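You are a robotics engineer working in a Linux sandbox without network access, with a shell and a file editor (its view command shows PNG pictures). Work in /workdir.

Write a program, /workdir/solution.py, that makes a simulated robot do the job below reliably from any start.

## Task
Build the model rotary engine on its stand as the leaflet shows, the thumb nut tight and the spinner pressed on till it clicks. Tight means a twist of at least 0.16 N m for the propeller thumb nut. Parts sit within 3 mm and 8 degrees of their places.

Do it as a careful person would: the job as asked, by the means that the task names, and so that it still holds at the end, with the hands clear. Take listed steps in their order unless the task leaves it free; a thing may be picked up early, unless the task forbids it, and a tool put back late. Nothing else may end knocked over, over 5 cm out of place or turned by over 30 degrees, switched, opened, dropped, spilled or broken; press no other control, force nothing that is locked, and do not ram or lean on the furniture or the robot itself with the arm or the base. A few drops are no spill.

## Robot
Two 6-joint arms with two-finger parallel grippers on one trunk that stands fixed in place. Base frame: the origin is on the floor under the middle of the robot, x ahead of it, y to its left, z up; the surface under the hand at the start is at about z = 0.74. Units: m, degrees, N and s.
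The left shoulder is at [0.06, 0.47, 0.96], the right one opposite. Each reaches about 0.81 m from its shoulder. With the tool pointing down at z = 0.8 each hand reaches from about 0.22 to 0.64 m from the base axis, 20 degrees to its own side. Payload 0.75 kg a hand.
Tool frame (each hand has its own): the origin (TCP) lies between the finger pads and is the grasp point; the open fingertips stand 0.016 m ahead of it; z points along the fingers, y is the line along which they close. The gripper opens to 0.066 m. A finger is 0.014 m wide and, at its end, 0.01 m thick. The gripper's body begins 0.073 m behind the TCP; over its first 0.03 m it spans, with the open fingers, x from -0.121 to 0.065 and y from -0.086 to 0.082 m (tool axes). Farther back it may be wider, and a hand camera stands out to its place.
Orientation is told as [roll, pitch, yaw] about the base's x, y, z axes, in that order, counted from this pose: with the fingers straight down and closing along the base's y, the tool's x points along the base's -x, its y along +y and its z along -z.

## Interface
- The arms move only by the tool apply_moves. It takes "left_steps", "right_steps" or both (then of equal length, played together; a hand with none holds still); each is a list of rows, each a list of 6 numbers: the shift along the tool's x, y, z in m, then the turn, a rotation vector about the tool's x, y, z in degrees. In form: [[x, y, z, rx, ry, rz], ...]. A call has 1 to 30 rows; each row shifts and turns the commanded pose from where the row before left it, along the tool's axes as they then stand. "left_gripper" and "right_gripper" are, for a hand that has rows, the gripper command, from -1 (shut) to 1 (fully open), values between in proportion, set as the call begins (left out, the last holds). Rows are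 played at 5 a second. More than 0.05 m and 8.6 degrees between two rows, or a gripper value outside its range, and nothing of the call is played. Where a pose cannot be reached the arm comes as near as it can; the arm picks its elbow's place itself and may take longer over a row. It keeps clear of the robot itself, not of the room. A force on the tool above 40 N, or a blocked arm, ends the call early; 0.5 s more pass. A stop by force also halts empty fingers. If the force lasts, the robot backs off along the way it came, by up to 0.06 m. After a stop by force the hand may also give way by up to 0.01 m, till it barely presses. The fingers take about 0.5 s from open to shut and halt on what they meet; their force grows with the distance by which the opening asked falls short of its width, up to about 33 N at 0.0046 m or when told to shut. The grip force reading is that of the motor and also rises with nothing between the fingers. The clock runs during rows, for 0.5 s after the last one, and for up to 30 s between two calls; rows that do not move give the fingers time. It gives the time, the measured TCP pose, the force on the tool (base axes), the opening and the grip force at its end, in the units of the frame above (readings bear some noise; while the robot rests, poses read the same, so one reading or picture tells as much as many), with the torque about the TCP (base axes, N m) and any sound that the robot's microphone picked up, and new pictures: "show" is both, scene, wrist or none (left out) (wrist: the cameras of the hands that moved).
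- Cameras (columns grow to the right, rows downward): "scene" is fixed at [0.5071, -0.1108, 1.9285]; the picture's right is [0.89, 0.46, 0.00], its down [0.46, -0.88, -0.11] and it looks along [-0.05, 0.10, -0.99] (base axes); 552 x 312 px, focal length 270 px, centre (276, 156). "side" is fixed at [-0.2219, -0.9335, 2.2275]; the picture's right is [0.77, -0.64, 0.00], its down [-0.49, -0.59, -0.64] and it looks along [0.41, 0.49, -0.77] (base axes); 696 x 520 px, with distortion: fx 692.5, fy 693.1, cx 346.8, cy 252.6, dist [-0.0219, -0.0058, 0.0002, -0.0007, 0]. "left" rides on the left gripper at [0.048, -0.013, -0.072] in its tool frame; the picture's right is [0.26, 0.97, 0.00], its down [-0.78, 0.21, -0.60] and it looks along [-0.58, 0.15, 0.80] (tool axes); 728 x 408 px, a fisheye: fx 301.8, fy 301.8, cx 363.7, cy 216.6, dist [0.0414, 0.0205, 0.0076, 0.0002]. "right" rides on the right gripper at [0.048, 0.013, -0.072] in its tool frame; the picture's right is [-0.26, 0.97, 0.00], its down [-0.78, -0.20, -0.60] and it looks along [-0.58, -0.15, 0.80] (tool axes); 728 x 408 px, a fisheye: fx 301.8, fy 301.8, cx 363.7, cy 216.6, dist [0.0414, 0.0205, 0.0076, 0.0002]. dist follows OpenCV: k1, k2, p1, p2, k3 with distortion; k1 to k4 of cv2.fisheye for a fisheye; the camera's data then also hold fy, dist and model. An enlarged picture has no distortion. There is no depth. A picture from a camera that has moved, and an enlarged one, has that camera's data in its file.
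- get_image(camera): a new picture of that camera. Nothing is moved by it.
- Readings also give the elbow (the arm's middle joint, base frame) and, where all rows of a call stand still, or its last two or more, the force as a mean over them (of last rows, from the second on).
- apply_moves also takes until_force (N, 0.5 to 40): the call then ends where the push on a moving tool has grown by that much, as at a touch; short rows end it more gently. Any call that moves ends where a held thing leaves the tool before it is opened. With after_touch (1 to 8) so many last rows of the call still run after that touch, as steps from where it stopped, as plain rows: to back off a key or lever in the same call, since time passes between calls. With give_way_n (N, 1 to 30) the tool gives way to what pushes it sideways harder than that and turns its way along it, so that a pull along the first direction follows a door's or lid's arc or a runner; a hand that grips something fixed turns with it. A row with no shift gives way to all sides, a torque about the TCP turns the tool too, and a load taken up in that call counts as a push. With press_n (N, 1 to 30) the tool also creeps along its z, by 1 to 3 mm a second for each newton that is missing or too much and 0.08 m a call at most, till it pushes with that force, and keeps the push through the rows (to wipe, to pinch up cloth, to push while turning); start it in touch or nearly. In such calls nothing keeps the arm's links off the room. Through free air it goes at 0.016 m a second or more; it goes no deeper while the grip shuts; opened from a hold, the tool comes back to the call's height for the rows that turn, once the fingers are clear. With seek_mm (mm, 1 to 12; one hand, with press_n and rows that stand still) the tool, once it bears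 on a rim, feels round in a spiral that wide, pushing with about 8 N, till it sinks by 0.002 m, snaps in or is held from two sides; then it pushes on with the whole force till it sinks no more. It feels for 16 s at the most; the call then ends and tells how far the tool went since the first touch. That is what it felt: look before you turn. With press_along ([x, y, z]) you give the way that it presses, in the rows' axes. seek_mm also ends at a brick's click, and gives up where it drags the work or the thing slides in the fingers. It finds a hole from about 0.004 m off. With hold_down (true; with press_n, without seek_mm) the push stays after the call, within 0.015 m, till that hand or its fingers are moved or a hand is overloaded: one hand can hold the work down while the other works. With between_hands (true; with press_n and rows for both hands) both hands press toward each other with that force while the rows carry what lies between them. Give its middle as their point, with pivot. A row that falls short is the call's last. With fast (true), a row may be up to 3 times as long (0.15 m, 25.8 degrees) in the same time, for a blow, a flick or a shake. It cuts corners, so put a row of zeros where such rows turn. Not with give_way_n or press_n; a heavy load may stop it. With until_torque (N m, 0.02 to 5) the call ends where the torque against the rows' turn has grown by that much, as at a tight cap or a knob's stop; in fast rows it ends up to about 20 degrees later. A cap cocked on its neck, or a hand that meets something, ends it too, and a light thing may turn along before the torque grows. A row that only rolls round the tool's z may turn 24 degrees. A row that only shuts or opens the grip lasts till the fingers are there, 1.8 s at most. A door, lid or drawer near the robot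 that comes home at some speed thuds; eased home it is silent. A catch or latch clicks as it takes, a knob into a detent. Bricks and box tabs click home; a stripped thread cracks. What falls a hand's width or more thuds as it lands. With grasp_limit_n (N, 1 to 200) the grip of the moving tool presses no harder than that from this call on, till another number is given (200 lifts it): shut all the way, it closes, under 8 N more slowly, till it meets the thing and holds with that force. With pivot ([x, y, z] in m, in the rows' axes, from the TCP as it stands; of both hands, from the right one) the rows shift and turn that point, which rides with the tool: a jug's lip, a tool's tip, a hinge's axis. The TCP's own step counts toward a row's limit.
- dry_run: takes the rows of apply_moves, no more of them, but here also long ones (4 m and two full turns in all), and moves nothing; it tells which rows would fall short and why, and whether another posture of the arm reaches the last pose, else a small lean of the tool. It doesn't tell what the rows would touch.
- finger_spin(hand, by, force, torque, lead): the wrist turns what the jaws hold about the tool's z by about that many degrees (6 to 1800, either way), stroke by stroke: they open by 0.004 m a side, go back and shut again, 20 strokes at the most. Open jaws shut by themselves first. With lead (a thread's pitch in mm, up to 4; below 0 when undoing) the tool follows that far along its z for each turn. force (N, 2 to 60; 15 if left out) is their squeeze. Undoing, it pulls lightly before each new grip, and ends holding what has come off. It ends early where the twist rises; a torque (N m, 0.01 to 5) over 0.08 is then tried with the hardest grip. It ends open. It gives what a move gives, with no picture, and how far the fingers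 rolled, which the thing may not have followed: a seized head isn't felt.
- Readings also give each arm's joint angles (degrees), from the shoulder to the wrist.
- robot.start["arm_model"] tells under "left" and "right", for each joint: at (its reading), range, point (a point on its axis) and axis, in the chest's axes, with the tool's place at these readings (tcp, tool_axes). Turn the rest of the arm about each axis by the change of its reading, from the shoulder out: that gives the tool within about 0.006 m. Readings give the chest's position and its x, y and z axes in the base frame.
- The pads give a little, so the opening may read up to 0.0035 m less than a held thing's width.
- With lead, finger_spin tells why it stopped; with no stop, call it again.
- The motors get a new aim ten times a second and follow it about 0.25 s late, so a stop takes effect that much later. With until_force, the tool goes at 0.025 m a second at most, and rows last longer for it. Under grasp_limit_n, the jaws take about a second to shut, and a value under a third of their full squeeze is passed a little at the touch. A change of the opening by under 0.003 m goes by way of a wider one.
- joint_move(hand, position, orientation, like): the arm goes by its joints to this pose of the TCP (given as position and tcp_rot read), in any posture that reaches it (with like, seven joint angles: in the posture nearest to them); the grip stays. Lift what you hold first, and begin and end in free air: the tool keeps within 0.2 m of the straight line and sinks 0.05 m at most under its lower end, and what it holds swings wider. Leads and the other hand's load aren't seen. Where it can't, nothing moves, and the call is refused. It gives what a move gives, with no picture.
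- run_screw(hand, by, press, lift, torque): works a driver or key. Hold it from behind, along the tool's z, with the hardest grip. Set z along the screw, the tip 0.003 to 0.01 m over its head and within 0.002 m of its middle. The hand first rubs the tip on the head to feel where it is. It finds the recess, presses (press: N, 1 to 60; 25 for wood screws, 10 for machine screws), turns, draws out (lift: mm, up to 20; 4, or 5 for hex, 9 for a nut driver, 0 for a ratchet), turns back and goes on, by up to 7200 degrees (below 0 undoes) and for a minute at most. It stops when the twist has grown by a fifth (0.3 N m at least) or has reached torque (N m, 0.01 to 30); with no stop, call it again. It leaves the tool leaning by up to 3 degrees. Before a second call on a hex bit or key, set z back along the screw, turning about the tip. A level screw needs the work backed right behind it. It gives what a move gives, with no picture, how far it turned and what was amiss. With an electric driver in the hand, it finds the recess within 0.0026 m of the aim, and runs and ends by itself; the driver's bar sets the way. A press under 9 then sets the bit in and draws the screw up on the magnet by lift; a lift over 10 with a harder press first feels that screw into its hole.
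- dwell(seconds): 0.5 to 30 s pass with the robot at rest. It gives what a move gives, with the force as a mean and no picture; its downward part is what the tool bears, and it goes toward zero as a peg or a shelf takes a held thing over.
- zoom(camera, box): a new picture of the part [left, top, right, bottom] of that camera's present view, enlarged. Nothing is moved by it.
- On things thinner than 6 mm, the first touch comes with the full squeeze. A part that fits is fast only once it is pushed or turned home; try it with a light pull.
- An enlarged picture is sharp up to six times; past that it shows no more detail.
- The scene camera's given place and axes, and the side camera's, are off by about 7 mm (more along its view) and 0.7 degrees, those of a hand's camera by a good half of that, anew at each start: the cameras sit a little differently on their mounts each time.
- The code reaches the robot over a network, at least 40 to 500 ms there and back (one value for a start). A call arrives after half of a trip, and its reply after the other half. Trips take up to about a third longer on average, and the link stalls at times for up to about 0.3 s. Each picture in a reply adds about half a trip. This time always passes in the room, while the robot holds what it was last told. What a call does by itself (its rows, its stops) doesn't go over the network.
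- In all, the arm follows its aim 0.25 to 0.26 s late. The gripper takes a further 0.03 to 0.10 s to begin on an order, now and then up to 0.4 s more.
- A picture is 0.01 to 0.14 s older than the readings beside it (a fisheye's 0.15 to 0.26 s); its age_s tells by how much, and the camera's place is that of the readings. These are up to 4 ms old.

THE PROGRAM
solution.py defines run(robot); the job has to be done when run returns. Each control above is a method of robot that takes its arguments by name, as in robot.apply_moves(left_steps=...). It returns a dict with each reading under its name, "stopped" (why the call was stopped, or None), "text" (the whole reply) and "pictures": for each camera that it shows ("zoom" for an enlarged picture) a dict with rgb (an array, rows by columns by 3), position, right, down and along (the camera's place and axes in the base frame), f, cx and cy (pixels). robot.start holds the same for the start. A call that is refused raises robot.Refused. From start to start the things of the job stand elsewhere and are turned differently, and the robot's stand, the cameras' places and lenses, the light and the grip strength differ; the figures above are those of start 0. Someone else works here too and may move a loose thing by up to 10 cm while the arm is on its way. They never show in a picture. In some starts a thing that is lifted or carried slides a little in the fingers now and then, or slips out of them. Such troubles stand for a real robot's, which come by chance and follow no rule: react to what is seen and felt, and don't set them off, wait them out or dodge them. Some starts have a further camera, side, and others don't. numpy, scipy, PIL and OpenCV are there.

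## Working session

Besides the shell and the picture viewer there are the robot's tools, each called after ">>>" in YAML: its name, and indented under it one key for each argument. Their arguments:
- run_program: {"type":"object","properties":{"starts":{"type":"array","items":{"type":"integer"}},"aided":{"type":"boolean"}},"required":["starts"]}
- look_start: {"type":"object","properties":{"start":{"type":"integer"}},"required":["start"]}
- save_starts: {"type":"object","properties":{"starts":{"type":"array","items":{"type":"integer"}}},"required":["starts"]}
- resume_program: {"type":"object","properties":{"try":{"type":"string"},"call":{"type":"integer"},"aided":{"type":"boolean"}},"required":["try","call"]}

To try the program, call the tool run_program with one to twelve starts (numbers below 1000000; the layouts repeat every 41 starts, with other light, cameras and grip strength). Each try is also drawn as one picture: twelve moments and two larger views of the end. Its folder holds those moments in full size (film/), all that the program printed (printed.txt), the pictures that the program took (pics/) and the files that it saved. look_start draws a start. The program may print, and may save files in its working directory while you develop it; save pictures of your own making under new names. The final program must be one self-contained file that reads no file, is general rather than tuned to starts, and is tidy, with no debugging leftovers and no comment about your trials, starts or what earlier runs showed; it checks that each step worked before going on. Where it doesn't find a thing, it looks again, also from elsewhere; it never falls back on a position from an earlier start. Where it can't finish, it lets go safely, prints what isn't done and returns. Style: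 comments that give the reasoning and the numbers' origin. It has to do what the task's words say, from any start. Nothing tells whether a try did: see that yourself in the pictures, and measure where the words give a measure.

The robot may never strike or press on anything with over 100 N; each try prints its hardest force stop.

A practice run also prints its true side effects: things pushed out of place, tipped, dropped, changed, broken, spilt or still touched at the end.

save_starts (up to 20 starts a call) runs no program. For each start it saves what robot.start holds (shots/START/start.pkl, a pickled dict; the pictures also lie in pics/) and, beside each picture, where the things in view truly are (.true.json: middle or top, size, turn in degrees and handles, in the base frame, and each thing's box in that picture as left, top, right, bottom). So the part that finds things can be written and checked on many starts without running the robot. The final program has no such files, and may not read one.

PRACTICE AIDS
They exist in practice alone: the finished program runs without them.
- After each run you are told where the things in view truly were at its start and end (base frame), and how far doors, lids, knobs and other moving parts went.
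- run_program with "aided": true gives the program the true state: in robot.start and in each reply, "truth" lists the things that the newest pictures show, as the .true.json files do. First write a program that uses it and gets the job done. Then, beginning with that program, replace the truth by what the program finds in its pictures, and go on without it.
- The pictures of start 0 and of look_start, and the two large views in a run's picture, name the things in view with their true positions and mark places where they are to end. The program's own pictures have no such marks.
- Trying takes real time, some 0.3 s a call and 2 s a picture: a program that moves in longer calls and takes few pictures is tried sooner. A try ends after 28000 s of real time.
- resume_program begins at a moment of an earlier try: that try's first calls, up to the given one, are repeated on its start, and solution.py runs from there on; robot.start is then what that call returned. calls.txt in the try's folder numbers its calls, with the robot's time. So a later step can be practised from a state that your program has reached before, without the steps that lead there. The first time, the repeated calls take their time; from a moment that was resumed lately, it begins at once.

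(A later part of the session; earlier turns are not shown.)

```bash
cd /workdir; cat src/j_hands.py
```

```text
from i_plan import *

# ---------------------------------------------------------------- looking round, and handling one thing


def extent(thing, margin, whole=False):
    """Points round the part of a thing that matters in a close picture."""
    if whole or thing.kind is CYLINDER:
        points = thing.cloud()[::7]
    else:
        points = apply(thing.pose, thing.kind.radius * radial(np.arange(16) * np.pi / 8) + np.arange(16)[:, None] % 2 * Z * thing.kind.height)
    return (points[:, None] + margin * np.r_[np.eye(3), -np.eye(3)]).reshape(-1, 3)


def spine(arm, q):
    """Points along an arm from its tool to its elbow."""
    here, _, joints = arm.true_chain(q)
    return np.r_[np.linspace(here[:3, 3], joints[4], 4), np.linspace(joints[4], joints[2], 4)]


class Hands:
    """Both arms at the bench. One thing is held at a time; grip is its pose in the holder's tool frame."""

    def __init__(self, robot):
        self.robot = robot
        self.arms = [Arm(robot, side, pose(Z * MAT_HEIGHT)) for side in ('right', 'left')]
        self.bench = self.holder = self.held = self.grip = None
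        self.guide = None       # the pose in which the held thing sits on a shaft or in a slot, while it does

    def other(self, arm):
        return self.arms[arm is self.arms[0]]

    @property
    def stand(self):
        return self.bench.all(STAND)[0]

    @staticmethod
    def parking(arm):
        return hand_down([0.3, np.sign(arm.shoulder[1]) * 0.47, 0.25])

    # ---- the first look round

    def survey(self):
        """Looks over the mat with each hand's camera in turn. The same pictures teach each arm its errors."""
        for arm in self.arms:
            arm.jump(arm.solve(self.parking(arm)))
        middle = None
        for _ in range(3):
            if middle is None:
                cameras = [name for name in ('scene', 'side') if name in self.robot.start['pictures']]
                middle = find_mat([self.robot.get_image(camera=name)['pictures'][name] for name in cameras])
        if middle is None:
            raise Trouble('the mat is not to be seen')
        views, stands = [], []
        for arm in self.arms:
            way, own = np.sign(arm.shoulder[1]), []
            # Swinging the hand between pictures tells the camera's seat from the joints' offsets.
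            for x, y, swing in ((-1, 2, 40), (-1, 1, -70), (-1, 0, 0), (1, 0, 30), (1, 1, -40), (1, 2, 70)):
                arm.follow(arm.line(arm.looking(middle + [0.1 * x, 0.19 * y * way, 0], 0.36, -way * swing * DEG)), learn=True, still=3)
                own.append(wide_view(arm))
                arm.sight(own[-1])
            arm.follow(arm.line(self.parking(arm)))
            if len(arm.sightings) < 4:
                raise Trouble('the %s camera does not show the grid' % arm.side)
            arm.calibrate()
            for view in own:
                arm.place(view)
            stands += Bench(middle).search(own, [STAND])
            views += own
        if len(stands) < 2:
            raise Trouble('the stand is not to be seen')
        # Each arm knows its place only up to whole squares; the stand ties the two together.
        self.arms[1].shift_frame(np.round((stands[0].middle - stands[1].middle) / GRID) * GRID * [1, 1, 0])
        for view in views:
            self.arms[view.side == 'left'].place(view)
            view.__dict__.pop('fingers', None)
        self.bench = Bench(middle, self.arms)
        self.bench.measure(views)
        self.bench.search(views)
        self.stand.placed = True
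        for view in views: show('survey', view)  #dev
        for t in self.bench.things: log(t.kind.name, t.pose[:3, 3] / MM, 'yaw %.0f tilt %.0f merit %.2f' % (heading(t.pose) / DEG, t.tilt / DEG, t.merit), level=1)  #dev

    # ---- moving about

    def go(self, arm, T, opening=None):
        """Takes a hand to a pose in free air, after sending the other one aside if it is in the way."""
        goal, other = arm.solve(T, 0), self.other(arm)
        if goal is None:
            raise Trouble('a place is out of the %s arm\'s reach' % arm.side)
        swept = np.concatenate([spine(arm, q) for q in np.linspace(arm.q, goal, 8)])
        if (norm(swept[:, None] - spine(other, other.q)).min() < 0.19 and other is not self.holder
                and norm(gap(other.tool(), self.parking(other))[:3]) > 0.05):
            self.travel(other, other.solve(self.parking(other)))
        self.travel(arm, goal, opening)

    def travel(self, arm, goal, opening=None):
        loaded = arm is self.holder
        space = Space(self.bench, arm, [self.held], self.other(arm))
        path = space.route(goal, max(arm.opening, opening or 0), apply(self.grip, self.held.kind.cloud[::3]) if loaded else None)
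        arm.follow(path, learn=True, opening=opening, still=2)
        self.check(arm)
        if np.abs(arm.q - goal).max() > 3 * DEG:        # a joint's limit on the way has reset the commanded pose
            log('  astray', (arm.q - goal) / DEG)  #dev
            arm.jump(goal)
            self.check(arm)

    def slipped(self):
        return self.holder.opening < width_of(self.held.kind) - 12 * MM

    def check(self, arm):
        if arm is self.holder and self.slipped():
            raise Trouble('the %s slipped out of the fingers' % self.held.kind.name)
        if arm.stopped:
            raise Trouble('the %s arm was stopped: %s' % (arm.side, arm.stopped))

    def shift(self, arm, by, **options):
        """A straight move nearby."""
        T = shifted(arm.tool(), by)
        arm.follow(arm.line(T, 10 * MM) or [arm.toward(T, arm.q)], **options)
        self.check(arm)

    def take_bearings(self, arm):
        """Sights the mat's grid from the present posture, since an arm's errors change with its posture."""
        grid = self.bench.middle + np.stack(np.meshgrid(*[np.arange(-size, size, 0.02) for size in MAT_SIZE / 2], 0), -1).reshape(-1, 3)
        local = apply(inv(arm.tool()), grid)
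        seen = apply(inv(arm.camera()), grid)
        pixels, size = to_pixels(arm.lens, seen), np.array(arm.lens['rgb'].shape[1::-1])
        clear = (np.all((pixels > 0) & (pixels < size), 1) & (unit(seen)[:, 2] > 0.5)
                 & ~fingers_shape(arm.opening).hides(local, arm.camera_seat()[:3, 3]))
        if clear.sum() > 30:
            middle = np.clip(np.average(pixels[clear], 0, norm(seen[clear]) ** -3), 140, size - 140)
            view, before = arm.zoom([*(middle - 140), *(middle + 140)]), arm.tool()
            ok = arm.sight(view)
            log('  bearings', arm.side, ok, gap(before, arm.tool()) / U, gap(arm.camera(), arm.sightings[-1][1]) / U, level=1); show('bearings', view)  #dev

    def face(self, arm, point, distance, lean=0.0, aside=0.0):
        """Turns a camera onto a point, from farther off where the hand would come too near to something."""
        space = Space(self.bench, arm, [self.held])
        for more in (0, 0.04, 0.08, 0.13):
            T = arm.looking(point, distance + more, 0, lean, aside)
            if T is not None and space.hand(T, FULL_OPENING) > 20 * MM:
                if norm(gap(arm.tool(), T)) > 0.03:
                    self.go(arm, T, FULL_OPENING)
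                return True
        return False

    def watch(self, worker, points, poses, load=None):
        """Sets the other hand's camera where it sees some points past the working hand, at the first of its poses.

        It keeps clear of that hand in all of them. Each camera tells least along its own line of sight,
        so the two best look square to each other. load is the held thing's shape, if that may hide the points.
        """
        arm, middle = self.other(worker), points.mean(0)
        screen = Shape().add(fingers_shape(worker.opening), poses[0]).add(BODIES[worker.side], poses[0])
        if load:
            screen.add(load, poses[0] @ self.grip)
        for part in self.bench.things:
            if part.placed and part.kind is not STAND:
                screen.add(part.kind.sketch, part.pose)
        own = unit(((poses[0] @ worker.seat)[:3, 3] - middle)[:2])
        space = Space(self.bench, arm, [self.held], more=[apply(T, HAND_CLOUDS[worker.side]) for T in [worker.tool(), *poses]])
        spines = np.concatenate([spine(worker, worker.rough(T)) for T in poses])
        options = [arm.looking(middle, distance, 0, lean * DEG, aside * DEG) for distance in (0.22, 0.28, 0.36, 0.46)
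                   for lean in (35, 50, 60, 70) for aside in (-40, -20, 0, 20, 40)]
        options = [T for T in options if T is not None]
        sight = unit(apply(inv(arm.tool()), middle) - arm.seat[:3, 3])
        options += [arm.tool()] * int(sight @ unit([0, 0, 0.085] - arm.seat[:3, 3]) > np.cos(12 * DEG))

        def cost(T):
            eye = (T @ arm.seat)[:3, 3]
            return (5 * screen.hides(points, eye, 0.0).mean() + 3 * (unit((eye - middle)[:2]) @ own) ** 2 + 5 * norm(eye - middle)
                    + 2 * unit(eye - middle)[2] ** 2 + 0.2 * min(arm.strain(T), 5) + 0.5 * (norm(gap(arm.tool(), T)) > 0.01))

        for T in sorted(options, key=cost):
            if space.hand(T, FULL_OPENING) > 25 * MM and norm(spine(arm, arm.rough(T))[:, None] - spines).min() > 0.16:
                eye = (T @ arm.seat)[:3, 3]; log('  watch', unit(eye - middle), '%.2f' % norm(eye - middle), 'own', own, 'hidden %.2f' % screen.hides(points, eye, 0.0).mean(), level=1)  #dev
                if norm(gap(arm.tool(), T)) > 0.01:
                    self.travel(arm, arm.solve(T, 0), FULL_OPENING)
                return

    # ---- one thing

    def nearest(self, point):
        return min(self.arms, key=lambda arm: norm((point - arm.shoulder)[:2]))

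    def inspect(self, thing):
        """Measures a loose thing from two sides. Returns it, or None if it is no longer there."""
        kind, views, arm = thing.kind, [], self.nearest(thing.middle)
        for aside in (-18 * DEG, 18 * DEG):
            if self.face(arm, thing.middle, 0.3 if kind is PROPELLER else 0.2, 8 * DEG, aside):
                self.take_bearings(arm)
                views.append(arm.zoom_on(extent(thing, 25 * MM, kind is PROPELLER)))
        for view in views:
            arm.place(view)
        self.bench.things.remove(thing)
        found = self.bench.search(views, [kind]) if views else []
        for view in views: show('inspect', view, *found)  #dev
        if not found:
            return None
        thing = min(found, key=lambda new: norm(new.middle - thing.middle))
        if kind is CYLINDER:
            exact = fit_cylinder(views, [thing.pose], True)
            thing.pose, thing.spread = exact.pose, exact.spread
        self.bench.search(views, [PEDESTAL, PEG])
        log(' inspect', kind.name, thing.pose[:3, 3] / MM, 'z', thing.pose[:3, 2], 'merit %.2f' % thing.merit)  #dev
        return thing

    def scan(self, kind, points, distance):
        """Looks at places on the bench from above till one more of a kind turns up."""
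        views = []
        for point in points:
            arm = self.nearest(point)
            if self.face(arm, point, distance):
                views.append(wide_view(arm))
                arm.sight(views[-1])
                show('scan', views[-1])  #dev
                found = self.bench.search(views[-3:], [kind])
                if found:
                    return found[0]
        return None

    def look_for(self, kind, thing=None):
        """Finds a loose thing afresh: where it was last seen, then round that place, then all over the mat."""
        x, y = np.meshgrid([-0.1, 0.1], [-0.36, -0.18, 0, 0.18, 0.36])
        everywhere = self.bench.middle + np.c_[x.ravel(), y.ravel(), 0 * x.ravel()]
        last = self.bench.middle if thing is None else thing.middle * [1, 1, 0]
        near = last + 0.09 * np.r_[[0 * Z], radial(np.arange(4) * 90 * DEG)] * (thing is not None)
        for points, distance in (((), 0), (near, 0.36), (sorted(everywhere, key=lambda p: norm(p - last)), 0.28)):
            thing = thing or self.scan(kind, points, distance)
            thing = thing and self.inspect(thing)
            if thing:
                return thing
        raise Trouble('the %s is nowhere to be seen' % kind.name)

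    def grasp(self, arm, thing, grasp):
        kind, way, back = thing.kind, way_out(thing.pose @ grasp), backing(thing.kind, thing.pose, grasp)
        self.go(arm, shifted(thing.pose @ grasp, back + 35 * MM * way), opening_for(kind))
        self.take_bearings(arm)
        # A last look, with the camera of the hand that grasps: the errors of that arm then cancel.
        view, before = arm.zoom_on(extent(thing, 8 * MM)), thing.pose
        thing.spread = spread_of([1.5 * MM, 1.5 * MM, 0.5 * MM], np.array([0.5, 0.5, 1]) * DEG)
        share = thing.measure(view, 3 * MM)
        log(' before', gap(before, thing.pose) / U, 'share %.2f' % share, level=1)  #dev
        show('before', view, thing)  #dev
        if share < 0.25:
            raise Trouble('the %s has been moved' % kind.name)
        T = thing.pose @ grasp
        arm.settle(shifted(T, back + (kind.height + 12 * MM) * way), 0.8 * MM, 6 * MM)
        left = arm.sink(shifted(T, back), way=way)
        self.check(arm)
        if left > 3 * MM:
            raise Trouble('the fingers do not get down beside the %s' % kind.name)
        if kind in CHORDS:
            for share in (0.6, 1):
                arm.creep(gap(arm.tool(), T)[:3] * [share, share, 0], learn=False)
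        log(' at grasp', gap(T, arm.tool()) / U, level=1)  #dev
        arm.send([], opening=0, still=4)
        log(' shut', '%.1f' % (arm.opening / MM), arm.squeeze, gap(T, arm.tool()) / U, level=1)  #dev
        self.holder, self.held, self.grip, thing.placed = arm, thing, inv(arm.tool()) @ thing.pose, False
        self.check(arm)

    def pick(self, arm, thing, grasp):
        self.grasp(arm, thing, grasp)
        self.shift(arm, 35 * MM * Z, still=2)
        # The fingers have centred the thing between them.
        self.grip = shifted(self.grip, -Y * apply(self.grip, thing.kind.middle)[1])
        self.find_grip([arm.zoom_on(extent(self.carried(), 12 * MM))], True)

    def carried(self):
        """The held thing, at the pose that the readings and the grip give."""
        self.held.pose = self.holder.tool() @ self.grip
        return self.held

    def tool_for(self, T):
        """The tool's pose that brings the held thing to a pose."""
        return T @ inv(self.grip)

    def occluders(self, view, without=None):
        """What may hide something from a view: the model so far, and the other arm's hand."""
        shapes = [(part.kind.sketch, part.pose) for part in self.bench.things if part.placed and part is not without]
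        arm = self.arms[view.side == 'right']
        return shapes + [(fingers_shape(arm.opening), arm.tool()), (BODIES[arm.side], arm.tool())]

    def find_grip(self, views, new=False):
        """Measures where the thing lies between the fingers. Says whether the pictures showed it well.

        It may have slid along the pads or tipped between them, so a poor fit leads to a wider search.
        """
        tool, kind, expected = self.holder.tool(), self.held.kind, self.carried().pose
        others = [self.occluders(view) for view in views]

        def fitted(T, reaches):
            trial = Thing(kind, T, None)
            for reach in reaches:
                trial.spread = spread_of([reach, 0.8 * MM, reach], np.array([3, 4, 2]) * DEG, tool[:3, :3])
                trial.share = np.mean([trial.measure(view, reach, hiding, kind.shape if reach < 1.1 * MM else None)
                                       for view, hiding in zip(views, others)])
            return trial

        fits = [fitted(expected, (1.5 * MM, 1 * MM)), fitted(expected, (3 * MM, 1 * MM))]
        if kind is CYLINDER and new:        # it rolls till the pads lie on two of its flats
            seeds = [expected @ spun(X * angle * DEG) for angle in range(-30, 31, 5)]
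            seeds.sort(key=lambda T: -self.held.seen(views, T, 1 * MM, CYLINDER_ENDS))
            fits += [fitted(T, (2 * MM, 1 * MM)) for T in seeds[:2]]
        if max(fit.share for fit in fits) < 0.6:
            pad = apply(tool, TIP - 4 * MM * Z)
            seeds = [pose(pad + tool[:3, :3] @ [x * MM, 0, z * MM], turn(tool[:3, 1] * angle * DEG)) @ pose(-pad) @ expected
                     for x in range(-9, 10, 3) for z in range(-6, 10, 3) for angle in range(-14, 15, 7)]
            seeds.sort(key=lambda T: -self.held.seen(views[-1:], T, 1.5 * MM))
            fits += [fitted(T, (3 * MM, 1 * MM)) for T in seeds[:4]]
        best = max(fits, key=lambda fit: fit.share)
        if best.share > 0.3:
            self.grip = inv(tool) @ best.pose
        log(' grip', gap(expected, best.pose) / U, np.array([fit.share for fit in fits]), 'opening %.1f' % (self.holder.opening / MM), 'lean %.0f' % (lean_of(inv(self.grip)) / DEG) if kind is CYLINDER else '', apply(inv(self.grip), TIP) / MM, level=1 - new)  #dev
        if new: show('grip', views[0], self.carried())  #dev
        return best.share > 0.3

    def relate(self, reference, focus, anchor):
        """Measures the held thing against a part of the model, with both hands' cameras. Says whether both showed.

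        Each picture shows both, so the arms' errors cancel. The other hand's picture is first set right by the held thing.
        """
        points = np.r_[extent(self.carried(), 10 * MM), focus]
        side, own = self.other(self.holder).zoom_on(points), self.holder.zoom_on(points)
        seen = self.find_grip([own])
        if self.align(side, self.carried(), self.held.middle):
            self.find_grip([own, side])
        views = [view.without(self.held.kind.sketch, self.carried().pose) for view in (own, side)]
        found = self.find_model(reference, views, focus.mean(0), anchor)
        for view in (side, own): show('relate', view, self.carried(), reference)  #dev
        return found and seen


    def align(self, view, thing, about, more=()):
        """Shifts a view till a thing in it lies at its known pose, and says whether that worked."""
        fit, hiding = Thing(thing.kind, thing.pose, None), self.occluders(view, thing) + list(more)
        fit.slide_to_fit([view], [hiding], np.array(square_to(unit(about - view.pose[:3, 3]))), 5 * MM)
        for reach in (1.2 * MM, 0.8 * MM):
            fit.spread = spread_of(2 * MM, (0.01 if thing.placed else 0.5) * DEG)
            share = fit.measure(view, reach, hiding, thing.kind.shape, about)
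        log('  align', view.side, (fit.middle - thing.middle) / MM, 'share %.2f' % share, level=1)  #dev
        if share > 0.35:
            view.pose = shifted(view.pose, thing.middle - fit.middle)
        view.doubt = spread_of(2 * MM * (share <= 0.35), 0)
        return share > 0.35

    def find_model(self, reference, views, about, anchor, reach=3 * MM):
        """Follows the model by one of its parts, for the stand is heavy but loose. Says whether that part showed.

        The search begins at the same anchor each time, so that one wrong fit can't lead on to a worse one.
        """
        others, fit = [self.occluders(view, reference) for view in views], Thing(reference.kind, anchor, None)
        fit.slide_to_fit(views, others, np.array([X, Y]), reach, 0.1)
        for step in (0.8 * MM, 0.6 * MM):
            fit.spread = spread_of(0.4 * MM, np.array([0.01, 0.01, 1]) * DEG)
            shares = [fit.measure(view, step, hiding, about=about) for view, hiding in zip(views, others)]
        step = gap(reference.pose, fit.pose)
        log('  model', gap(anchor, fit.pose)[[0, 1, 2, 5]] / U[[0, 1, 2, 5]], np.array(shares), level=1)  #dev
        if max(shares, default=0) < 0.4:
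            return False
        for part in self.bench.things:
            if part.placed:
                part.pose = shifted(part.pose, step[:3] * [1, 1, 0])
        reference.pose = reference.pose @ spun(Z * step[5])
        if self.held:       # the model's height is known, so a difference there is the arm's
            self.grip = inv(self.holder.tool()) @ shifted(self.carried().pose, -Z * step[2])
        return True

    def look_round(self, points):
        """Two pictures of some points of the model, slantwise and from different sides."""
        views, arm = [], self.nearest(self.stand.middle)
        for aside in (-25 * DEG, 25 * DEG):
            if self.face(arm, points.mean(0), 0.27, 40 * DEG, aside):
                self.take_bearings(arm)
                views.append(arm.zoom_on(points))
        return views

    def find_stand(self):
        """Measures the stand anew with empty hands, and searches the mat for it if it has been moved far."""
        for far in (False, True):
            stand = self.stand
            if far:
                arm, views = self.nearest(stand.middle), []
                for aside in (-15 * DEG, 15 * DEG):
                    if self.face(arm, stand.middle, 0.45, 0, aside):
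                        views.append(wide_view(arm))
                for moved in Bench(self.bench.middle).search(views, [STAND]):
                    turned = wrap(heading(moved.pose) - heading(stand.pose), 120 * DEG)
                    change = pose(moved.pose[:3, 3] * [1, 1, 0]) @ spun(Z * turned) @ pose(-stand.pose[:3, 3] * [1, 1, 0])
                    for part in self.bench.things:
                        part.pose = change @ part.pose if part.placed else part.pose
            views = self.look_round(np.r_[extent(stand, 10 * MM), [stand.middle + Z * SHAFT_TOP * MM]])
            found = self.find_model(stand, views, stand.middle + 80 * MM * Z, stand.pose, 8 * MM)
            for view in views: show('stand', view, stand)  #dev
            if found:
                return
        raise Trouble('the stand is not to be seen')

    def let_go(self, T):
        """Opens, takes the hand clear, and notes the thing as lying at a pose."""
        arm, thing = self.holder, self.held
        back = backing(thing.kind, self.carried().pose, inv(self.grip))
        arm.follow([arm.q], opening=opening_for(thing.kind), still=3)
        thing.pose, thing.placed = T, self.guide is not None
        self.holder = self.held = self.guide = None
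        if thing.kind in CHORDS:
            self.shift(arm, back + 1 * MM * Z, still=1)
        self.shift(arm, 30 * MM * way_out(arm.tool()))

    def recover(self):
        """After a mishap: lifts the hands clear, and lays what is still held on the mat."""
        for arm in self.arms:
            arm.send([])
            if arm is self.holder and self.slipped():
                self.carried().pose[2, 3] = 0
                self.holder = self.held = self.guide = None
            if arm is self.holder and self.guide is not None:
                clear = (SHAFT_TOP + 10) * MM if self.held.kind is not CYLINDER else CRANKCASE.seat + 45 * MM
                path = arm.line(self.tool_for(shifted(self.guide, Z * (clear - self.guide[2, 3]))), 6 * MM)
                arm.follow(path or [arm.q], still=2)
                self.guide = None
            lowest = (self.carried().cloud() if arm is self.holder else apply(arm.tool(), TIP[None]))[:, 2].min()
            near = norm((arm.tool()[:2, 3] - self.stand.pose[:2, 3])) < 0.12
            rise = min((SHAFT_TOP + 10 if near else 40) * MM - lowest, 60 * MM)
            if rise > 0:
                way = Z if arm is self.holder else way_out(arm.tool())
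                arm.follow([arm.toward(shifted(arm.tool(), by * way), arm.q) for by in np.linspace(0, rise, 7)[1:]], still=2)
            arm.jump(arm.aim.clip(arm.low, arm.high))
        if self.holder:
            self.find_grip([self.holder.zoom_on(extent(self.carried(), 15 * MM))], True)
            self.put_down()

    def put_down(self, wanted=()):
        """Lays the held thing on a free spot, from which one of the moves wanted is easy."""
        arm, thing = self.holder, self.carried()
        move = choose(self.bench, [arm], thing, spots(self.bench, thing, wanted), inv(self.grip), limit=80)
        if move is None:
            raise Trouble('there is no free spot for the %s' % thing.kind.name)
        self.go(arm, self.tool_for(shifted(move.goal.pose, 28 * MM * Z)))
        self.take_bearings(arm)
        self.find_grip([arm.zoom_on(extent(self.carried(), 12 * MM))])
        arm.settle(self.tool_for(shifted(move.goal.pose, 14 * MM * Z)), 2 * MM, 4 * MM, 2 * DEG)
        arm.sink(self.tool_for(move.goal.pose), 5 * MM, 0.3 * MM)
        self.check(arm)
        log(' put down', gap(move.goal.seat, self.carried().pose) / U)  #dev
        self.let_go(move.goal.seat)

    def move_aside(self, thing):
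        thing = self.look_for(thing.kind, thing)
        move = choose(self.bench, self.arms, thing, spots(self.bench, thing))
        if move is None:
            raise Trouble('the %s is in the way and can\'t be moved' % thing.kind.name)
        self.pick(move.arm, thing, move.grasp)
        self.put_down()

    def fetch(self, kind, thing, goals):
        """Takes a thing in a grasp that reaches one of the goals, and returns that goal.

        Where no grasp serves both ends well, the thing is first laid elsewhere, or otherwise, on the mat.
        """
        for _ in range(8):
            thing = self.look_for(kind, thing)
            upper = self.bench.lying_on(thing)
            if upper:
                self.move_aside(upper)
                continue
            move, relay = choose(self.bench, self.arms, thing, goals), None
            wanted = functools.cache(lambda: [move for arm in self.arms
                                              if (move := choose(self.bench, [arm], thing, goals, picking=False))])
            if (move is None or move.cost > 6) and wanted():
                relay = choose(self.bench, self.arms, thing, spots(self.bench, thing, wanted()),
                               limit=move.cost - 3 if move else 60)
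            if not (move or relay):
                neighbour = self.bench.nearest_to(thing)
                if neighbour is None:
                    raise Trouble('no hand can take the %s as it lies' % kind.name)
                self.move_aside(neighbour)
                continue
            self.pick((relay or move).arm, thing, (relay or move).grasp)
            move = None if relay else choose(self.bench, [self.holder], thing, goals, inv(self.grip))
            if move:
                return move.goal
            self.bench.setbacks += not relay
            self.put_down(wanted())
        raise Trouble('no grasp brings the %s to its place' % kind.name)
```

```bash
cd /workdir; cat src/i_plan.py src/l_top.py
```

```text
from h_bench import *

# ---------------------------------------------------------------- keeping clear, and choosing grasps

HAND_CLOUDS = {side: Shape().add(body).add(fingers_shape(FULL_OPENING)).cloud(10 * MM) for side, body in BODIES.items()}
FINGER_CORNERS = np.concatenate([solid[3] for solid in FINGER.solids])
BODY_CORNERS = {side: np.concatenate([solid[3] for solid in body.solids]) for side, body in BODIES.items()}


class Space:
    """What an arm must keep clear of: the bench, the things on it, and maybe the other hand."""

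    def __init__(self, bench, arm, without=(), other=None, more=()):
        self.bench, self.arm = bench, arm
        clouds = [thing.cloud() for thing in bench.things if thing not in without] + list(more)
        self.points = np.concatenate(clouds + ([apply(other.tool(), HAND_CLOUDS[other.side])] if other else [[Z * 9]]))
        self.tree = cKDTree(self.points)

    def hand(self, T, opening):
        """The hand's clearance. Body and forearm are known less exactly than the fingers and get a margin."""
        local = apply(inv(T), self.points)
        local = local[np.all(np.abs(local - [-0.03, 0, -0.1]) < [0.125, 0.11, 0.15], 1)]
        folded = np.c_[local[:, 0], np.abs(local[:, 1]) - opening / 2, local[:, 2]]
        fingers, body = fingertips(T, opening), apply(T, BODY_CORNERS[self.arm.side])
        wrist = apply(T, -0.2 * Z)
        forearm = wrist + np.outer([0, 0.05, 0.1], unit(self.arm.shoulder + 0.25 * Z - wrist))
        return min(FINGER.distances(folded).min(initial=0.03), self.bench.headroom(fingers).min(),
                   BODIES[self.arm.side].distances(local).min(initial=0.03) - 3 * MM,
                   self.bench.headroom(body).min() - 6 * MM, self.tree.query(forearm)[0].min() - 0.045,
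                   norm((body - self.arm.shoulder)[:, :2]).min() - 0.11)

    def load(self, points):
        return min(self.tree.query(points, distance_upper_bound=0.05)[0].min(), self.bench.headroom(points).min())

    def route(self, goal, opening, load=None, margin=22 * MM):
        """Joint angles that swing the hand to a goal, lifted just enough over whatever stands between.

        load is the points of a held thing in the tool's frame.
        """
        arm = self.arm
        ends = arm.tool(), arm.tool(goal)
        count = int(max(2, norm(gap(*ends)[:3]) / (15 * MM), np.abs(goal - arm.q).max() / (4 * DEG)))
        shares = np.linspace(0, 1, count + 1)
        swing = [arm.q + (goal - arm.q) * share for share in shares]
        poses = [arm.tool(q) for q in swing]
        heights, way = np.array([T[2, 3] for T in ends]), norm(gap(*ends)[:2])
        for T, share in zip(poses, shares):
            T[2, 3] = heights @ [1 - share, share]
            if load is not None:        # a part is carried low, so that it doesn't fall far if it slips
                T[2, 3] = min(T[2, 3], max(heights.min(), *(heights - 1.2 * way * np.array([share, 1 - share]))))

        def clearance(q):
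            T = arm.tool(q)
            points = apply(T, TIP[None] if load is None else load)
            # Loose things may have been moved, so the route also stays above any of them, known or not.
            return min(self.hand(T, opening), self.load(points), points[:, 2].min() - 22 * MM)

        def lifted(i, lift):
            # What this much lift doesn't clear is the leaflet, so from there on the hand also draws back.
            return arm.toward(shifted(poses[i], min(lift, 0.22) * Z - max(lift - 0.22, 0) * X), swing[i])

        # Near its ends a route need be no clearer than they are.
        places = np.array([T[:3, 3] for T in poses])
        needed = np.min([np.full(count + 1, margin)] + [clearance(swing[i]) - 2 * MM + 0.7 * norm(places - places[i])
                                                        for i in (0, -1)], 0)
        lifts, checked = np.zeros(count + 1), np.full(count + 1, -1.0)
        apart = np.abs(np.arange(count + 1) - np.arange(count + 1)[:, None])
        while np.any(lifts > checked + MM):
            for i in np.nonzero(lifts > checked + MM)[0]:
                while clearance(lifted(i, lifts[i])) < needed[i]:
                    lifts[i] += 15 * MM
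                    if lifts[i] > 0.35:
                        raise Trouble('there is no free way for the %s hand' % arm.side)
                checked[i] = lifts[i]
            lifts = (lifts - 15 * MM * apart).max(1)
        # The arm trails its aim and cuts corners, so it rises a step early.
        lifts = np.maximum(lifts, (lifts - 15 * MM * np.maximum(apart - 1, 0)).max(1))
        rise, fall = (np.arange(0, lift, 20 * MM)[1:] for lift in lifts[[0, -1]])
        over = [lifted(i, lifts[i]) for i in range(count + 1)]
        return ([lifted(0, lift) for lift in rise] + over[:1] * (2 if len(rise) else 1) + over[1:-1][1::2 if load is None else 1]
                + over[-1:] * (2 if len(fall) else 1) + [lifted(count, lift) for lift in fall[::-1]] + [goal])


def gripping(tip, axes):
    """The tool's pose with the middle of its fingertips at a point."""
    return pose(tip - axes @ TIP, axes)


def way_out(T):
    """The direction in which open fingers leave a thing: as near to straight up as their plane allows."""
    return unit(Z - T[:3, 1] * T[2, 1])


# Crankcase and cover are no narrower than the opening, so they are taken this far off their middle.
CHORDS = {CRANKCASE: 9 * MM, COVER: 5 * MM}
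WIDTHS = {CYLINDER: 20.6 * MM, CRANKCASE: 64 * MM, COVER: 64 * MM}


def backing(kind, T, grasp):
    """At a chord the fingers have no room to spare, so they come down farther out, by this shift, and slide in."""
    return T[:3, :3] @ unit(apply(grasp, TIP) * [1, 1, 0]) * (17 * MM - CHORDS[kind]) if kind in CHORDS else 0 * Z


def width_of(kind):
    return WIDTHS.get(kind, 2 * kind.radius)


def opening_for(kind):
    return min(width_of(kind) + (8 if kind is CYLINDER else 11) * MM, FULL_OPENING)


@functools.cache
def grasps_of(kind):
    """All ways to hold a kind, as tool poses in its frame: before the fingers shut, and after. And their costs."""
    found = []
    if kind is CYLINDER:
        for along, depth, pitch, aside, flip in itertools.product((30, 40, 24), (5.5, 3), np.arange(-45, 46, 7.5),
                                                                  np.arange(-135, 136, 7.5), (0, np.pi)):
            R = turn(X * aside * DEG) @ turn(Y * pitch * DEG) @ HAND_DOWN @ turn(Z * flip)
            T, off = gripping((X * along + R[:, 2] * depth) * MM, R), wrap(aside, 45)
            if abs(off) < 20:       # the barrel has eight sides, and rolls till the pads lie on two of them
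                found.append((T, spun(-X * off * DEG) @ T, (along != 30) + (depth < 5) + (pitch / 35) ** 2 + (off / 8) ** 2))
    else:
        # The fingertips stay above spokes; beside the thin washer they go as low as its pedestal lets them.
        clear = {INTAKE: 7, PUSH_RODS: 4.5, WASHER: -1.8, NUT: 4.5}.get(kind, 1.5) * MM
        # Seen from a flat of the nine-sided parts, the flanks at the chord are within 10 degrees of parallel.
        yaws = NINTHS + np.pi if kind in CHORDS else np.arange(0, 360, 10) * DEG
        below = -np.arange(6, 36, 3)[:, None] * MM * Z
        for yaw, pitch, flip, higher in itertools.product(yaws, np.arange(0, 51, 5) * DEG, (0, np.pi), (0, 2.7 * MM)):
            R = turn(Z * yaw) @ turn(-Y * pitch) @ HAND_DOWN @ turn(Z * flip)
            ahead = -CHORDS[kind] - TIP_WIDTH / 2 * np.cos(pitch) if kind in CHORDS else 6 * MM * np.sin(pitch)
            T = gripping(ahead * radial(yaw) + Z * (clear + higher + TIP_WIDTH / 2 * np.sin(pitch)), R)
            # The hand's own camera should see the shaft past a pipe or a blade.
            hidden = kind.sketch.hides(below, apply(T, EYE), 3 * MM).mean() if kind in (INTAKE, PROPELLER) else 0
            found.append((T, T, (pitch / (45 * DEG)) ** 2 + 0.5 * (flip > 0) + 2 * (higher > 0) + hidden))
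    return tuple(map(np.array, zip(*found)))


class Goal:
    """Where a thing may be let go, what that choice costs, and from how high it comes down to there.

    seat is where it then comes to rest. A goal on the bench has the arm and grasp that are to take it on, if any.
    """

    def __init__(self, T, cost=0.0, rise=30 * MM, seat=None, on_bench=False, then=None):
        self.pose, self.cost, self.rise, self.seat = T, cost, rise, T if seat is None else seat
        self.on_bench, self.then = on_bench, then


Move = collections.namedtuple('Move', 'cost arm grasp goal')


def crossing(arm, poses):
    """A cost for a hand that leans toward the other arm, whose camera is to watch from there."""
    toward_other = unit((arm.shoulder * [1, -1, 1] - poses[..., :3, 3])[..., :2])
    return (np.maximum(-np.sum(poses[..., :2, 2] * toward_other, -1) - 0.1, 0) / 0.2) ** 2


def slant(poses, most=0.45):
    """A cost for fingers that close on a slant above the bench, where the lower one has no room."""
    sine = np.abs(poses[..., 2, 1])
    return np.where((sine < most) & (poses[..., 2, 2] < -0.4), (sine / 0.35) ** 2, np.inf)


def fingertips(T, opening):
    tips = FINGER_CORNERS + Y * opening / 2
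    return apply(T, np.r_[tips, tips * [1, -1, 1]])


def choose(bench, arms, thing, goals, held=None, picking=True, limit=30.0):
    """The cheapest move of a thing to a goal with both ends in reach and clear; None if there is none.

    held is the grasp already made, if any; picking False leaves aside how the thing lies now.
    """
    kind, opening = thing.kind, opening_for(thing.kind)
    open_grasps, grasps, costs = grasps_of(kind) if held is None else (held[None], held[None], np.zeros(1))
    if kind is CYLINDER and not picking and held is None:
        costs = costs + 2 * np.abs(lean_of(grasps)) / (45 * DEG)        # it would have to be rolled on the mat first
    picking, options = picking and held is None, []
    costs = costs + bench.whim * np.random.default_rng(bench.setbacks).random(len(costs))
    for a, arm in enumerate(arms):
        first = costs + (arm.strain(thing.pose @ open_grasps) + slant(thing.pose @ open_grasps) if picking else 0)
        usable = np.nonzero(first < limit)[0]
        for m, goal in enumerate(goals):
            places = goal.pose @ grasps[usable]
            total = first[usable] + goal.cost + (slant(places, 0.76) if goal.on_bench else crossing(arm, places))
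            keep = total < limit
            places, total = places[keep], total[keep] + arm.strain(places[keep])
            places[:, 2, 3] += goal.rise
            total += arm.strain(places)
            options.append(np.c_[total, np.tile([a, m], (len(total), 1)), usable[keep]][total < limit])
    options = np.concatenate(options + [np.zeros((0, 4))])
    # Of the thing itself, only spokes and blades are in the hand's way.
    outer = thing.cloud()[(norm(kind.cloud[:, :2]) > kind.radius + 5 * MM) & (kind is not CYLINDER)]
    spaces, known = {arm: Space(bench, arm, [thing], more=[outer] * picking) for arm in bench.arms}, {}

    def room(arm, place, grasp, rise=0):
        """The hand's least clearance on its way to a grasp, as far as that matters."""
        T = place @ grasp
        key = arm, rise, tuple(np.round(T[:3].ravel(), 3))
        if key not in known:
            known[key] = np.inf
            for by in (0 * Z, *(backing(kind, place, grasp) + np.outer([0, 12, 30], MM * way_out(T)))[kind not in CHORDS:],
                       *np.outer(np.arange(1, 4) / 3, rise * Z)[:3 * bool(rise)]):
                if known[key] > -2 * MM:
                    known[key] = min(known[key], spaces[arm].hand(shifted(T, by), opening))
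        return known[key]

    best = None
    for cost, *index in options[np.argsort(options[:, 0])]:
        if best and cost >= best.cost or len(known) > 3000:
            break
        arm, goal, number = arms[int(index[0])], copy.copy(goals[int(index[1])]), int(index[2])
        if (picking and room(arm, thing.pose, open_grasps[number]) < 0.5 * MM
                or goal.then and room(goal.then.arm, goal.seat, goal.then.grasp) < 0.5 * MM):
            continue
        if goal.on_bench:       # a slanting hand lets go a few millimetres up, for its lower finger's sake
            lowest = fingertips(goal.pose @ grasps[number], opening)[:, 2].min()
            goal.pose = shifted(goal.pose, Z * max(1.2 * MM - lowest, 0))
        left = room(arm, goal.pose, grasps[number], goal.rise)
        if left > (0.3 * MM if held is None else -1.5 * MM):
            # The grasp will turn out a little otherwise than planned, so a close fit at the model costs more.
            cost += 0 if goal.on_bench else 1.5 * max(2.5 - left / MM, 0)
            if best is None or cost < best.cost:
                best = Move(cost, arm, open_grasps[number], goal)
    if best: log('  choose', kind.name, best.arm.side, 'cost %.1f' % best.cost, 'lean %.0f' % (lean_of(best.grasp) / DEG) * (kind is CYLINDER), 'z', best.grasp[:3, 2], 'tip', np.round(apply(best.grasp, TIP) / MM), 'at', np.round(best.goal.pose[:3, 3] / MM), 'roll %.0f' % (roll_of(best.goal.pose) / DEG), len(known), level=1 + (not picking and held is None or limit == 8))  #dev
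    return best


def roll_of(T):
    """How far a lying cylinder is rolled from having its post up."""
    return np.arctan2(T[..., 2, 1], T[..., 2, 2])


def spots(bench, thing, wanted=(), count=200):
    """Goals on free parts of the mat, the cheaper the nearer they bring a thing to one of the moves wanted."""
    kind = thing.kind
    others = cKDTree(np.concatenate([other.cloud()[:, :2] for other in bench.things if other is not thing]))
    x, y = np.meshgrid(*[np.arange(0.025 - size, size - 0.02, 0.02) for size in MAT_SIZE / 2])
    places = bench.middle + np.c_[x.ravel(), y.ravel(), 0 * x.ravel()]
    # Spokes and blades may overhang the mat, but not the hub.
    hub = 28 * MM if kind is CYLINDER else kind.radius
    places = places[(others.query(places[:, :2])[0] > min(kind.radius, 20 * MM) + 15 * MM) & bench.on_mat(places, hub + 4 * MM)]
    outline = kind.cloud[np.unique(np.floor(kind.cloud[:, :2] / (6 * MM)), axis=0, return_index=True)[1]] - kind.middle
    poses, costs = [], []
    # A cylinder rests on any flat of its eight-sided barrel.
    for roll in np.arange(-90, 91, 45) * DEG if kind is CYLINDER else [0]:
        for yaw in np.arange(0, 360, 30 if kind.fold < 2 else 15) * DEG:
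            R = turn(Z * yaw) @ turn(X * roll)
            points = places[:, None] + outline @ R.T + Z * (kind.height if kind is CYLINDER else kind.height / 2)
            room = others.query(points[..., :2], distance_upper_bound=0.04)[0].min(1).clip(0, 0.04)
            free = (room > 8 * MM) & (bench.headroom(points + 10 * MM * (X + Z)).min(1) > 0)
            for place, gap_left in zip(places[free], room[free]):
                poses.append(pose(place - R @ kind.middle + Z * (kind.height if kind is CYLINDER else kind.height / 2), R))
                costs.append(2 * (1 - gap_left / 0.04) ** 2 + 2 * norm(place - thing.middle))
    if not poses:
        return []
    poses, costs = np.array(poses), np.array(costs)
    direct = np.array([move.arm.strain(poses @ move.grasp) + slant(poses @ move.grasp) for move in wanted] or [0 * costs])
    onward = direct + np.array([[move.cost] for move in wanted] or 0)
    if wanted and kind is CYLINDER:
        # Where one step is not enough, each 45 degrees of roll needs another, and so does the other hand's side.
        onward = np.minimum(onward, [move.cost + 10 + 8 * np.abs(roll_of(poses) + lean_of(move.grasp)) / (45 * DEG)
                                     + 10 * np.maximum(norm((poses[:, :3, 3] - move.arm.shoulder)[:, :2]) - 0.5, 0) for move in wanted])
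    costs = costs + onward.min(0)
    # Each roll and each stretch of the mat keeps its share, since the cheapest may be out of the first arm's reach.
    groups = np.round(roll_of(poses) / (45 * DEG)) * 100 + np.floor((poses[:, 1, 3] - bench.middle[1]) / 0.11)
    rank = np.zeros(len(poses))
    for group in np.unique(groups):
        members = np.nonzero(groups == group)[0]
        rank[members[np.argsort(costs[members])]] = np.arange(len(members))
    goals = []
    for i in np.argsort(costs + 1.5 * rank)[:count]:
        next_move = np.argmin(onward[:, i])
        then = wanted[next_move] if wanted and direct[next_move, i] < 10 else None
        goals.append(Goal(shifted(poses[i], 0.5 * MM * Z), costs[i], 25 * MM, poses[i], True, then))
    return goals


def lean_of(grasp):
    """How far a grasp is rolled about a cylinder's axis."""
    return np.arctan2(grasp[..., 1, 2], -grasp[..., 2, 2])


def seats_on_shaft(stand, kind):
    """The places of a disc. Where the hand would meet the shaft, it may slide the last bit by itself."""
    goals = []
    for yaw in NINTHS[::3] if kind.fold == 3 else np.arange(0, 360, 10) * DEG:
        seat = stand.pose @ pose(Z * kind.seat, turn(Z * yaw))
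        for slide in np.array([0, 4, 8, 16, 28]) * MM:
            if slide < 5 * MM or kind.seat + slide < (ROD_TOP - 15) * MM:
                goals.append(Goal(shifted(seat, Z * slide), slide / (5 * MM), (SHAFT_TOP + 12) * MM - kind.seat - slide, seat))
    return goals


def slot_pose(crankcase, slot):
    """A cylinder's place: its flange in the middle of the slot's play, and on the slot's floor."""
    return crankcase @ spun(Z * NINTHS[slot]) @ pose(np.array([25.05, 0, 12]) * MM)


def slot_goal(crankcase, slot):
    return Goal(slot_pose(crankcase.pose, slot), 0, 24 * MM)


def slot_order(bench, arms, crankcase):
    """The order in which to fill the slots: a hand that must lean sideways needs the slot on that side still empty."""
    model, spare = [thing for thing in bench.things if thing.placed], Thing(CYLINDER, pose(Z), None)

    @functools.cache
    def cost(slot, before, after):
        if not (before and after) and cost(slot, True, True) < 1.5:
            return cost(slot, True, True)
        trial = copy.copy(bench)
        trial.things = model + [Thing(CYLINDER, slot_pose(crankcase.pose, (slot + step) % 9), None)
                                for step, filled in ((-1, before), (1, after), (-2, before), (2, after)) if filled]
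        move = choose(trial, arms, spare, [slot_goal(crankcase, slot)], picking=False)
        return move.cost if move else 100

    # later[i] says that slot i comes after slot i - 1; round the circle they can't all agree.
    later = min((later for later in itertools.product((False, True), repeat=9) if 0 < sum(later) < 9),
                key=lambda later: sum(cost(i, later[i], not later[(i + 1) % 9]) for i in range(9)))
    order = []
    while len(order) < 9:
        ready = [i for i in range(9) if i not in order and (not later[i] or (i - 1) % 9 in order)
                 and (later[(i + 1) % 9] or (i + 1) % 9 in order)]
        order.append(max(ready, key=lambda i: cost(i, True, True)))
    log('slots', [(i, round(heading(slot_pose(crankcase.pose, i)) / DEG), round(cost(i, later[i], not later[(i + 1) % 9]), 1)) for i in order])  #dev
    return order
from k_build import *

# ---------------------------------------------------------------- the thumb nut and the spinner

THREAD_TOP, PITCH = 135 * MM, 1.25 * MM     # where the nut meets the thread, and how far a turn takes it
NUT_OPENING = 44 * MM
TIGHT = 0.24            # N m: half as much again as is asked, yet within what the weakest grip can hold
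LIGHT_GRIP = 12         # N: slips at about 0.15 N m, so that a quick stroke can't overtighten

Swing = collections.namedtuple('Swing', 'arm grasp yaws')


class Finisher(Builder):
    """The shaft is beyond the reach of an upright hand, so a slanting hand swings round the nut, stroke by stroke."""

    def centred(self, height, yaw=0.0):
        return pose(self.stand.pose[:3, 3] * [1, 1, 0] + Z * height, turn(Z * yaw))

    def best_swing(self):
        """The hand, the grasp and the falling yaws that give the longest strokes, high or low on the thread."""
        options, yaws = [], np.arange(220, -221, -5) * DEG
        for arm, pitch, flip in itertools.product(self.arms, np.arange(0, 51, 5) * DEG, (0, np.pi)):
            grasp = gripping(np.array([9 * np.sin(pitch), 0, 4 + 5 * np.sin(pitch)]) * MM, turn(-Y * pitch) @ HAND_DOWN @ turn(Z * flip))
            poses = np.array([[self.centred(height, yaw) @ grasp for yaw in yaws] for height in (NUT.seat, SHAFT_TOP * MM)])
            good = np.all(arm.strain(poses) < 3, 0)
            good[1:] &= np.abs(np.diff(arm.rough(poses), axis=1)).max((0, 2)) < 12 * DEG
            space = Space(self.bench, arm, self.bench.all(NUT))
            good[good] = [space.hand(T, NUT_OPENING) > 1.5 * MM for T in poses[0][good]]
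            run = max((list(run) for ok, run in itertools.groupby(range(len(yaws)), good.__getitem__) if ok), key=len, default=[])
            spare = max(len(run) - 29, 0) // 2
            options.append(Swing(arm, grasp, yaws[run[spare:len(run) - spare]]))
        best = max(options, key=lambda swing: len(swing.yaws))
        if len(best.yaws) < 6:
            raise Trouble('no hand can turn the thumb nut')
        return best

    def height_of(self, thing, arm, low, high):
        """How high a part sits on the shaft, by one hand's camera; None if it doesn't show."""
        view = arm.zoom_on(np.concatenate([extent(Thing(thing.kind, self.centred(height), None), 10 * MM) for height in (low, high)]))
        hiding = self.occluders(view, thing)
        fit = Thing(thing.kind, self.centred((low + high) / 2), None)
        across = unit(np.cross(Z, view.pose[:3, 3] - fit.middle))
        fit.slide_to_fit([view], [hiding], np.array([Z, across]), max((high - low) / 2, 4 * MM))
        fit.spread = spread_of(0.5 * MM, 0.5 * DEG)
        share = fit.measure(view, 1 * MM, hiding)
        log('  height', thing.kind.name, (fit.pose[:3, 3] - self.stand.pose[:3, 3]) / MM, '%.2f' % share, level=1); show('h', view, fit)  #dev
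        return fit.pose[2, 3] if share > 0.45 else None

    def bring_nut(self):
        goals = [Goal(self.centred(THREAD_TOP, yaw), 0, 30 * MM) for yaw in np.arange(0, 360, 10) * DEG]
        T = self.thread(self.fetch(NUT, next(iter(self.bench.loose(NUT)), None), goals), 6)
        self.slide_down(T)
        self.let_go(T)

    def stroke(self, nut, swing, yaws, grip, torque):
        """Takes hold of the nut and turns it through some yaws, or till the twist has grown by a torque.

        Returns the angle turned, and the twist last read or None if it stopped the turn.
        """
        arm = swing.arm

        def path(angles, lift=0.0):
            return [arm.toward(T, arm.rough(T)) for T in (self.centred(nut.pose[2, 3] + lift, yaw) @ swing.grasp for yaw in angles)]

        def yaw_now():
            return yaws[0] + wrap(heading(arm.tool() @ inv(swing.grasp)) - np.mean(swing.yaws)) + np.mean(swing.yaws) - yaws[0]

        arm.follow(path(np.linspace(yaw_now(), yaws[0], int(abs(yaws[0] - yaw_now()) / (8 * DEG)) + 2)[1:], 4 * MM), still=1)
        arm.settle(self.centred(nut.pose[2, 3], yaws[0]) @ swing.grasp, 1.2 * MM, 1.5 * MM, 2 * DEG)
        self.check(arm)
        before = gap(self.centred(nut.pose[2, 3], yaws[0]), arm.tool() @ inv(swing.grasp)) / U  #dev
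        arm.send([], opening=0, still=4, grasp_limit_n=grip)
        width = arm.opening
        if width > 2 * NUT.radius - 4.5 * MM:
            arm.follow(path(yaws[1:]), push=-Z * (0.5 + self.bench.setbacks), until_torque=torque)
        turned, twist = yaws[0] - yaw_now(), None if 'torque' in (arm.stopped or '') else arm.twist
        log(' stroke %.0f' % (turned / DEG), twist, 'op %.1f %.1f' % (width / MM, arm.opening / MM), before[:3], gap(self.centred(nut.pose[2, 3], yaw_now()), arm.tool() @ inv(swing.grasp))[:3] / MM, 'h %.2f' % (nut.pose[2, 3] / MM))  #dev
        held = arm.opening > 2 * NUT.radius - 5 * MM and not (arm.stopped and twist is not None)
        arm.follow([arm.q], opening=NUT_OPENING, still=2, grasp_limit_n=200)
        if not held:
            raise Trouble('the fingers lose the thumb nut')
        return turned, twist

    def follow_nut(self, nut, arm):
        """Measures the nut's height with the watching camera, and its place with the working hand's."""
        height = self.height_of(nut, self.other(arm), nut.pose[2, 3] - 5 * MM, nut.pose[2, 3] + 3 * MM)
        nut.pose = self.centred(height or nut.pose[2, 3])
        self.find_model(nut, [arm.zoom_on(extent(nut, 12 * MM))], nut.middle, nut.pose, 5 * MM)
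        return height

    def fit_nut(self):
        nut = self.deliver(self.bring_nut)
        swing = self.best_swing()
        arm, yaws = swing.arm, swing.yaws
        log('swing', arm.side, swing.grasp[:3, 2], yaws[[0, -1]] / DEG)  #dev
        poses = [self.centred(nut.pose[2, 3], yaw) @ swing.grasp for yaw in np.linspace(yaws[0], yaws[-1], 7)]
        self.go(arm, shifted(poses[0], 30 * MM * way_out(poses[0])), NUT_OPENING)
        self.watch(arm, extent(nut, 1 * MM), poses[::-1])
        self.take_bearings(arm)
        self.follow_nut(nut, arm)
        # Quick, light strokes till the nut is within a turn of its seat.
        free, turned, start = [], 0, nut.pose[2, 3]
        while nut.pose[2, 3] > NUT.seat + PITCH:
            angle, twist = self.stroke(nut, swing, np.linspace(yaws[0], yaws[-1], int((yaws[0] - yaws[-1]) / (7 * DEG)) + 2), LIGHT_GRIP, 0.1)
            nut.pose, turned = shifted(nut.pose, -Z * PITCH * angle / (2 * np.pi)), turned + max(angle, 30 * DEG)
            free += [twist] * (twist is not None)
            self.follow_nut(nut, arm)
            if start - nut.pose[2, 3] < PITCH * (turned / (4 * np.pi) - 1):
                raise Trouble('the thumb nut does not run down the thread')
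        # Slow, firm strokes till two in a row are stopped by the twist; the second must hardly turn.
        firm, stops = yaws[max(len(yaws) // 2 - 5, 0)] - np.arange(0, min(51 * DEG, yaws[0] - yaws[-1]), 2 * DEG), 0
        for _ in range(24):
            angle, twist = self.stroke(nut, swing, firm, 200, TIGHT)
            # The joints' friction shows in the reading of a free turn as well.
            stops = stops + 1 if twist is None or twist > np.median(free or [0.11]) + TIGHT - 0.04 else 0
            self.follow_nut(nut, arm)
            if stops > 1 and (twist is not None or angle < 25 * DEG) and nut.pose[2, 3] < NUT.seat + SEATED:
                break
        else:
            raise Trouble('the thumb nut does not get tight')
        self.probe(nut, swing, firm)  #dev
        self.shift(arm, 35 * MM * way_out(arm.tool()))
        self.pending = None

    def probe(self, *_): pass  #dev
```

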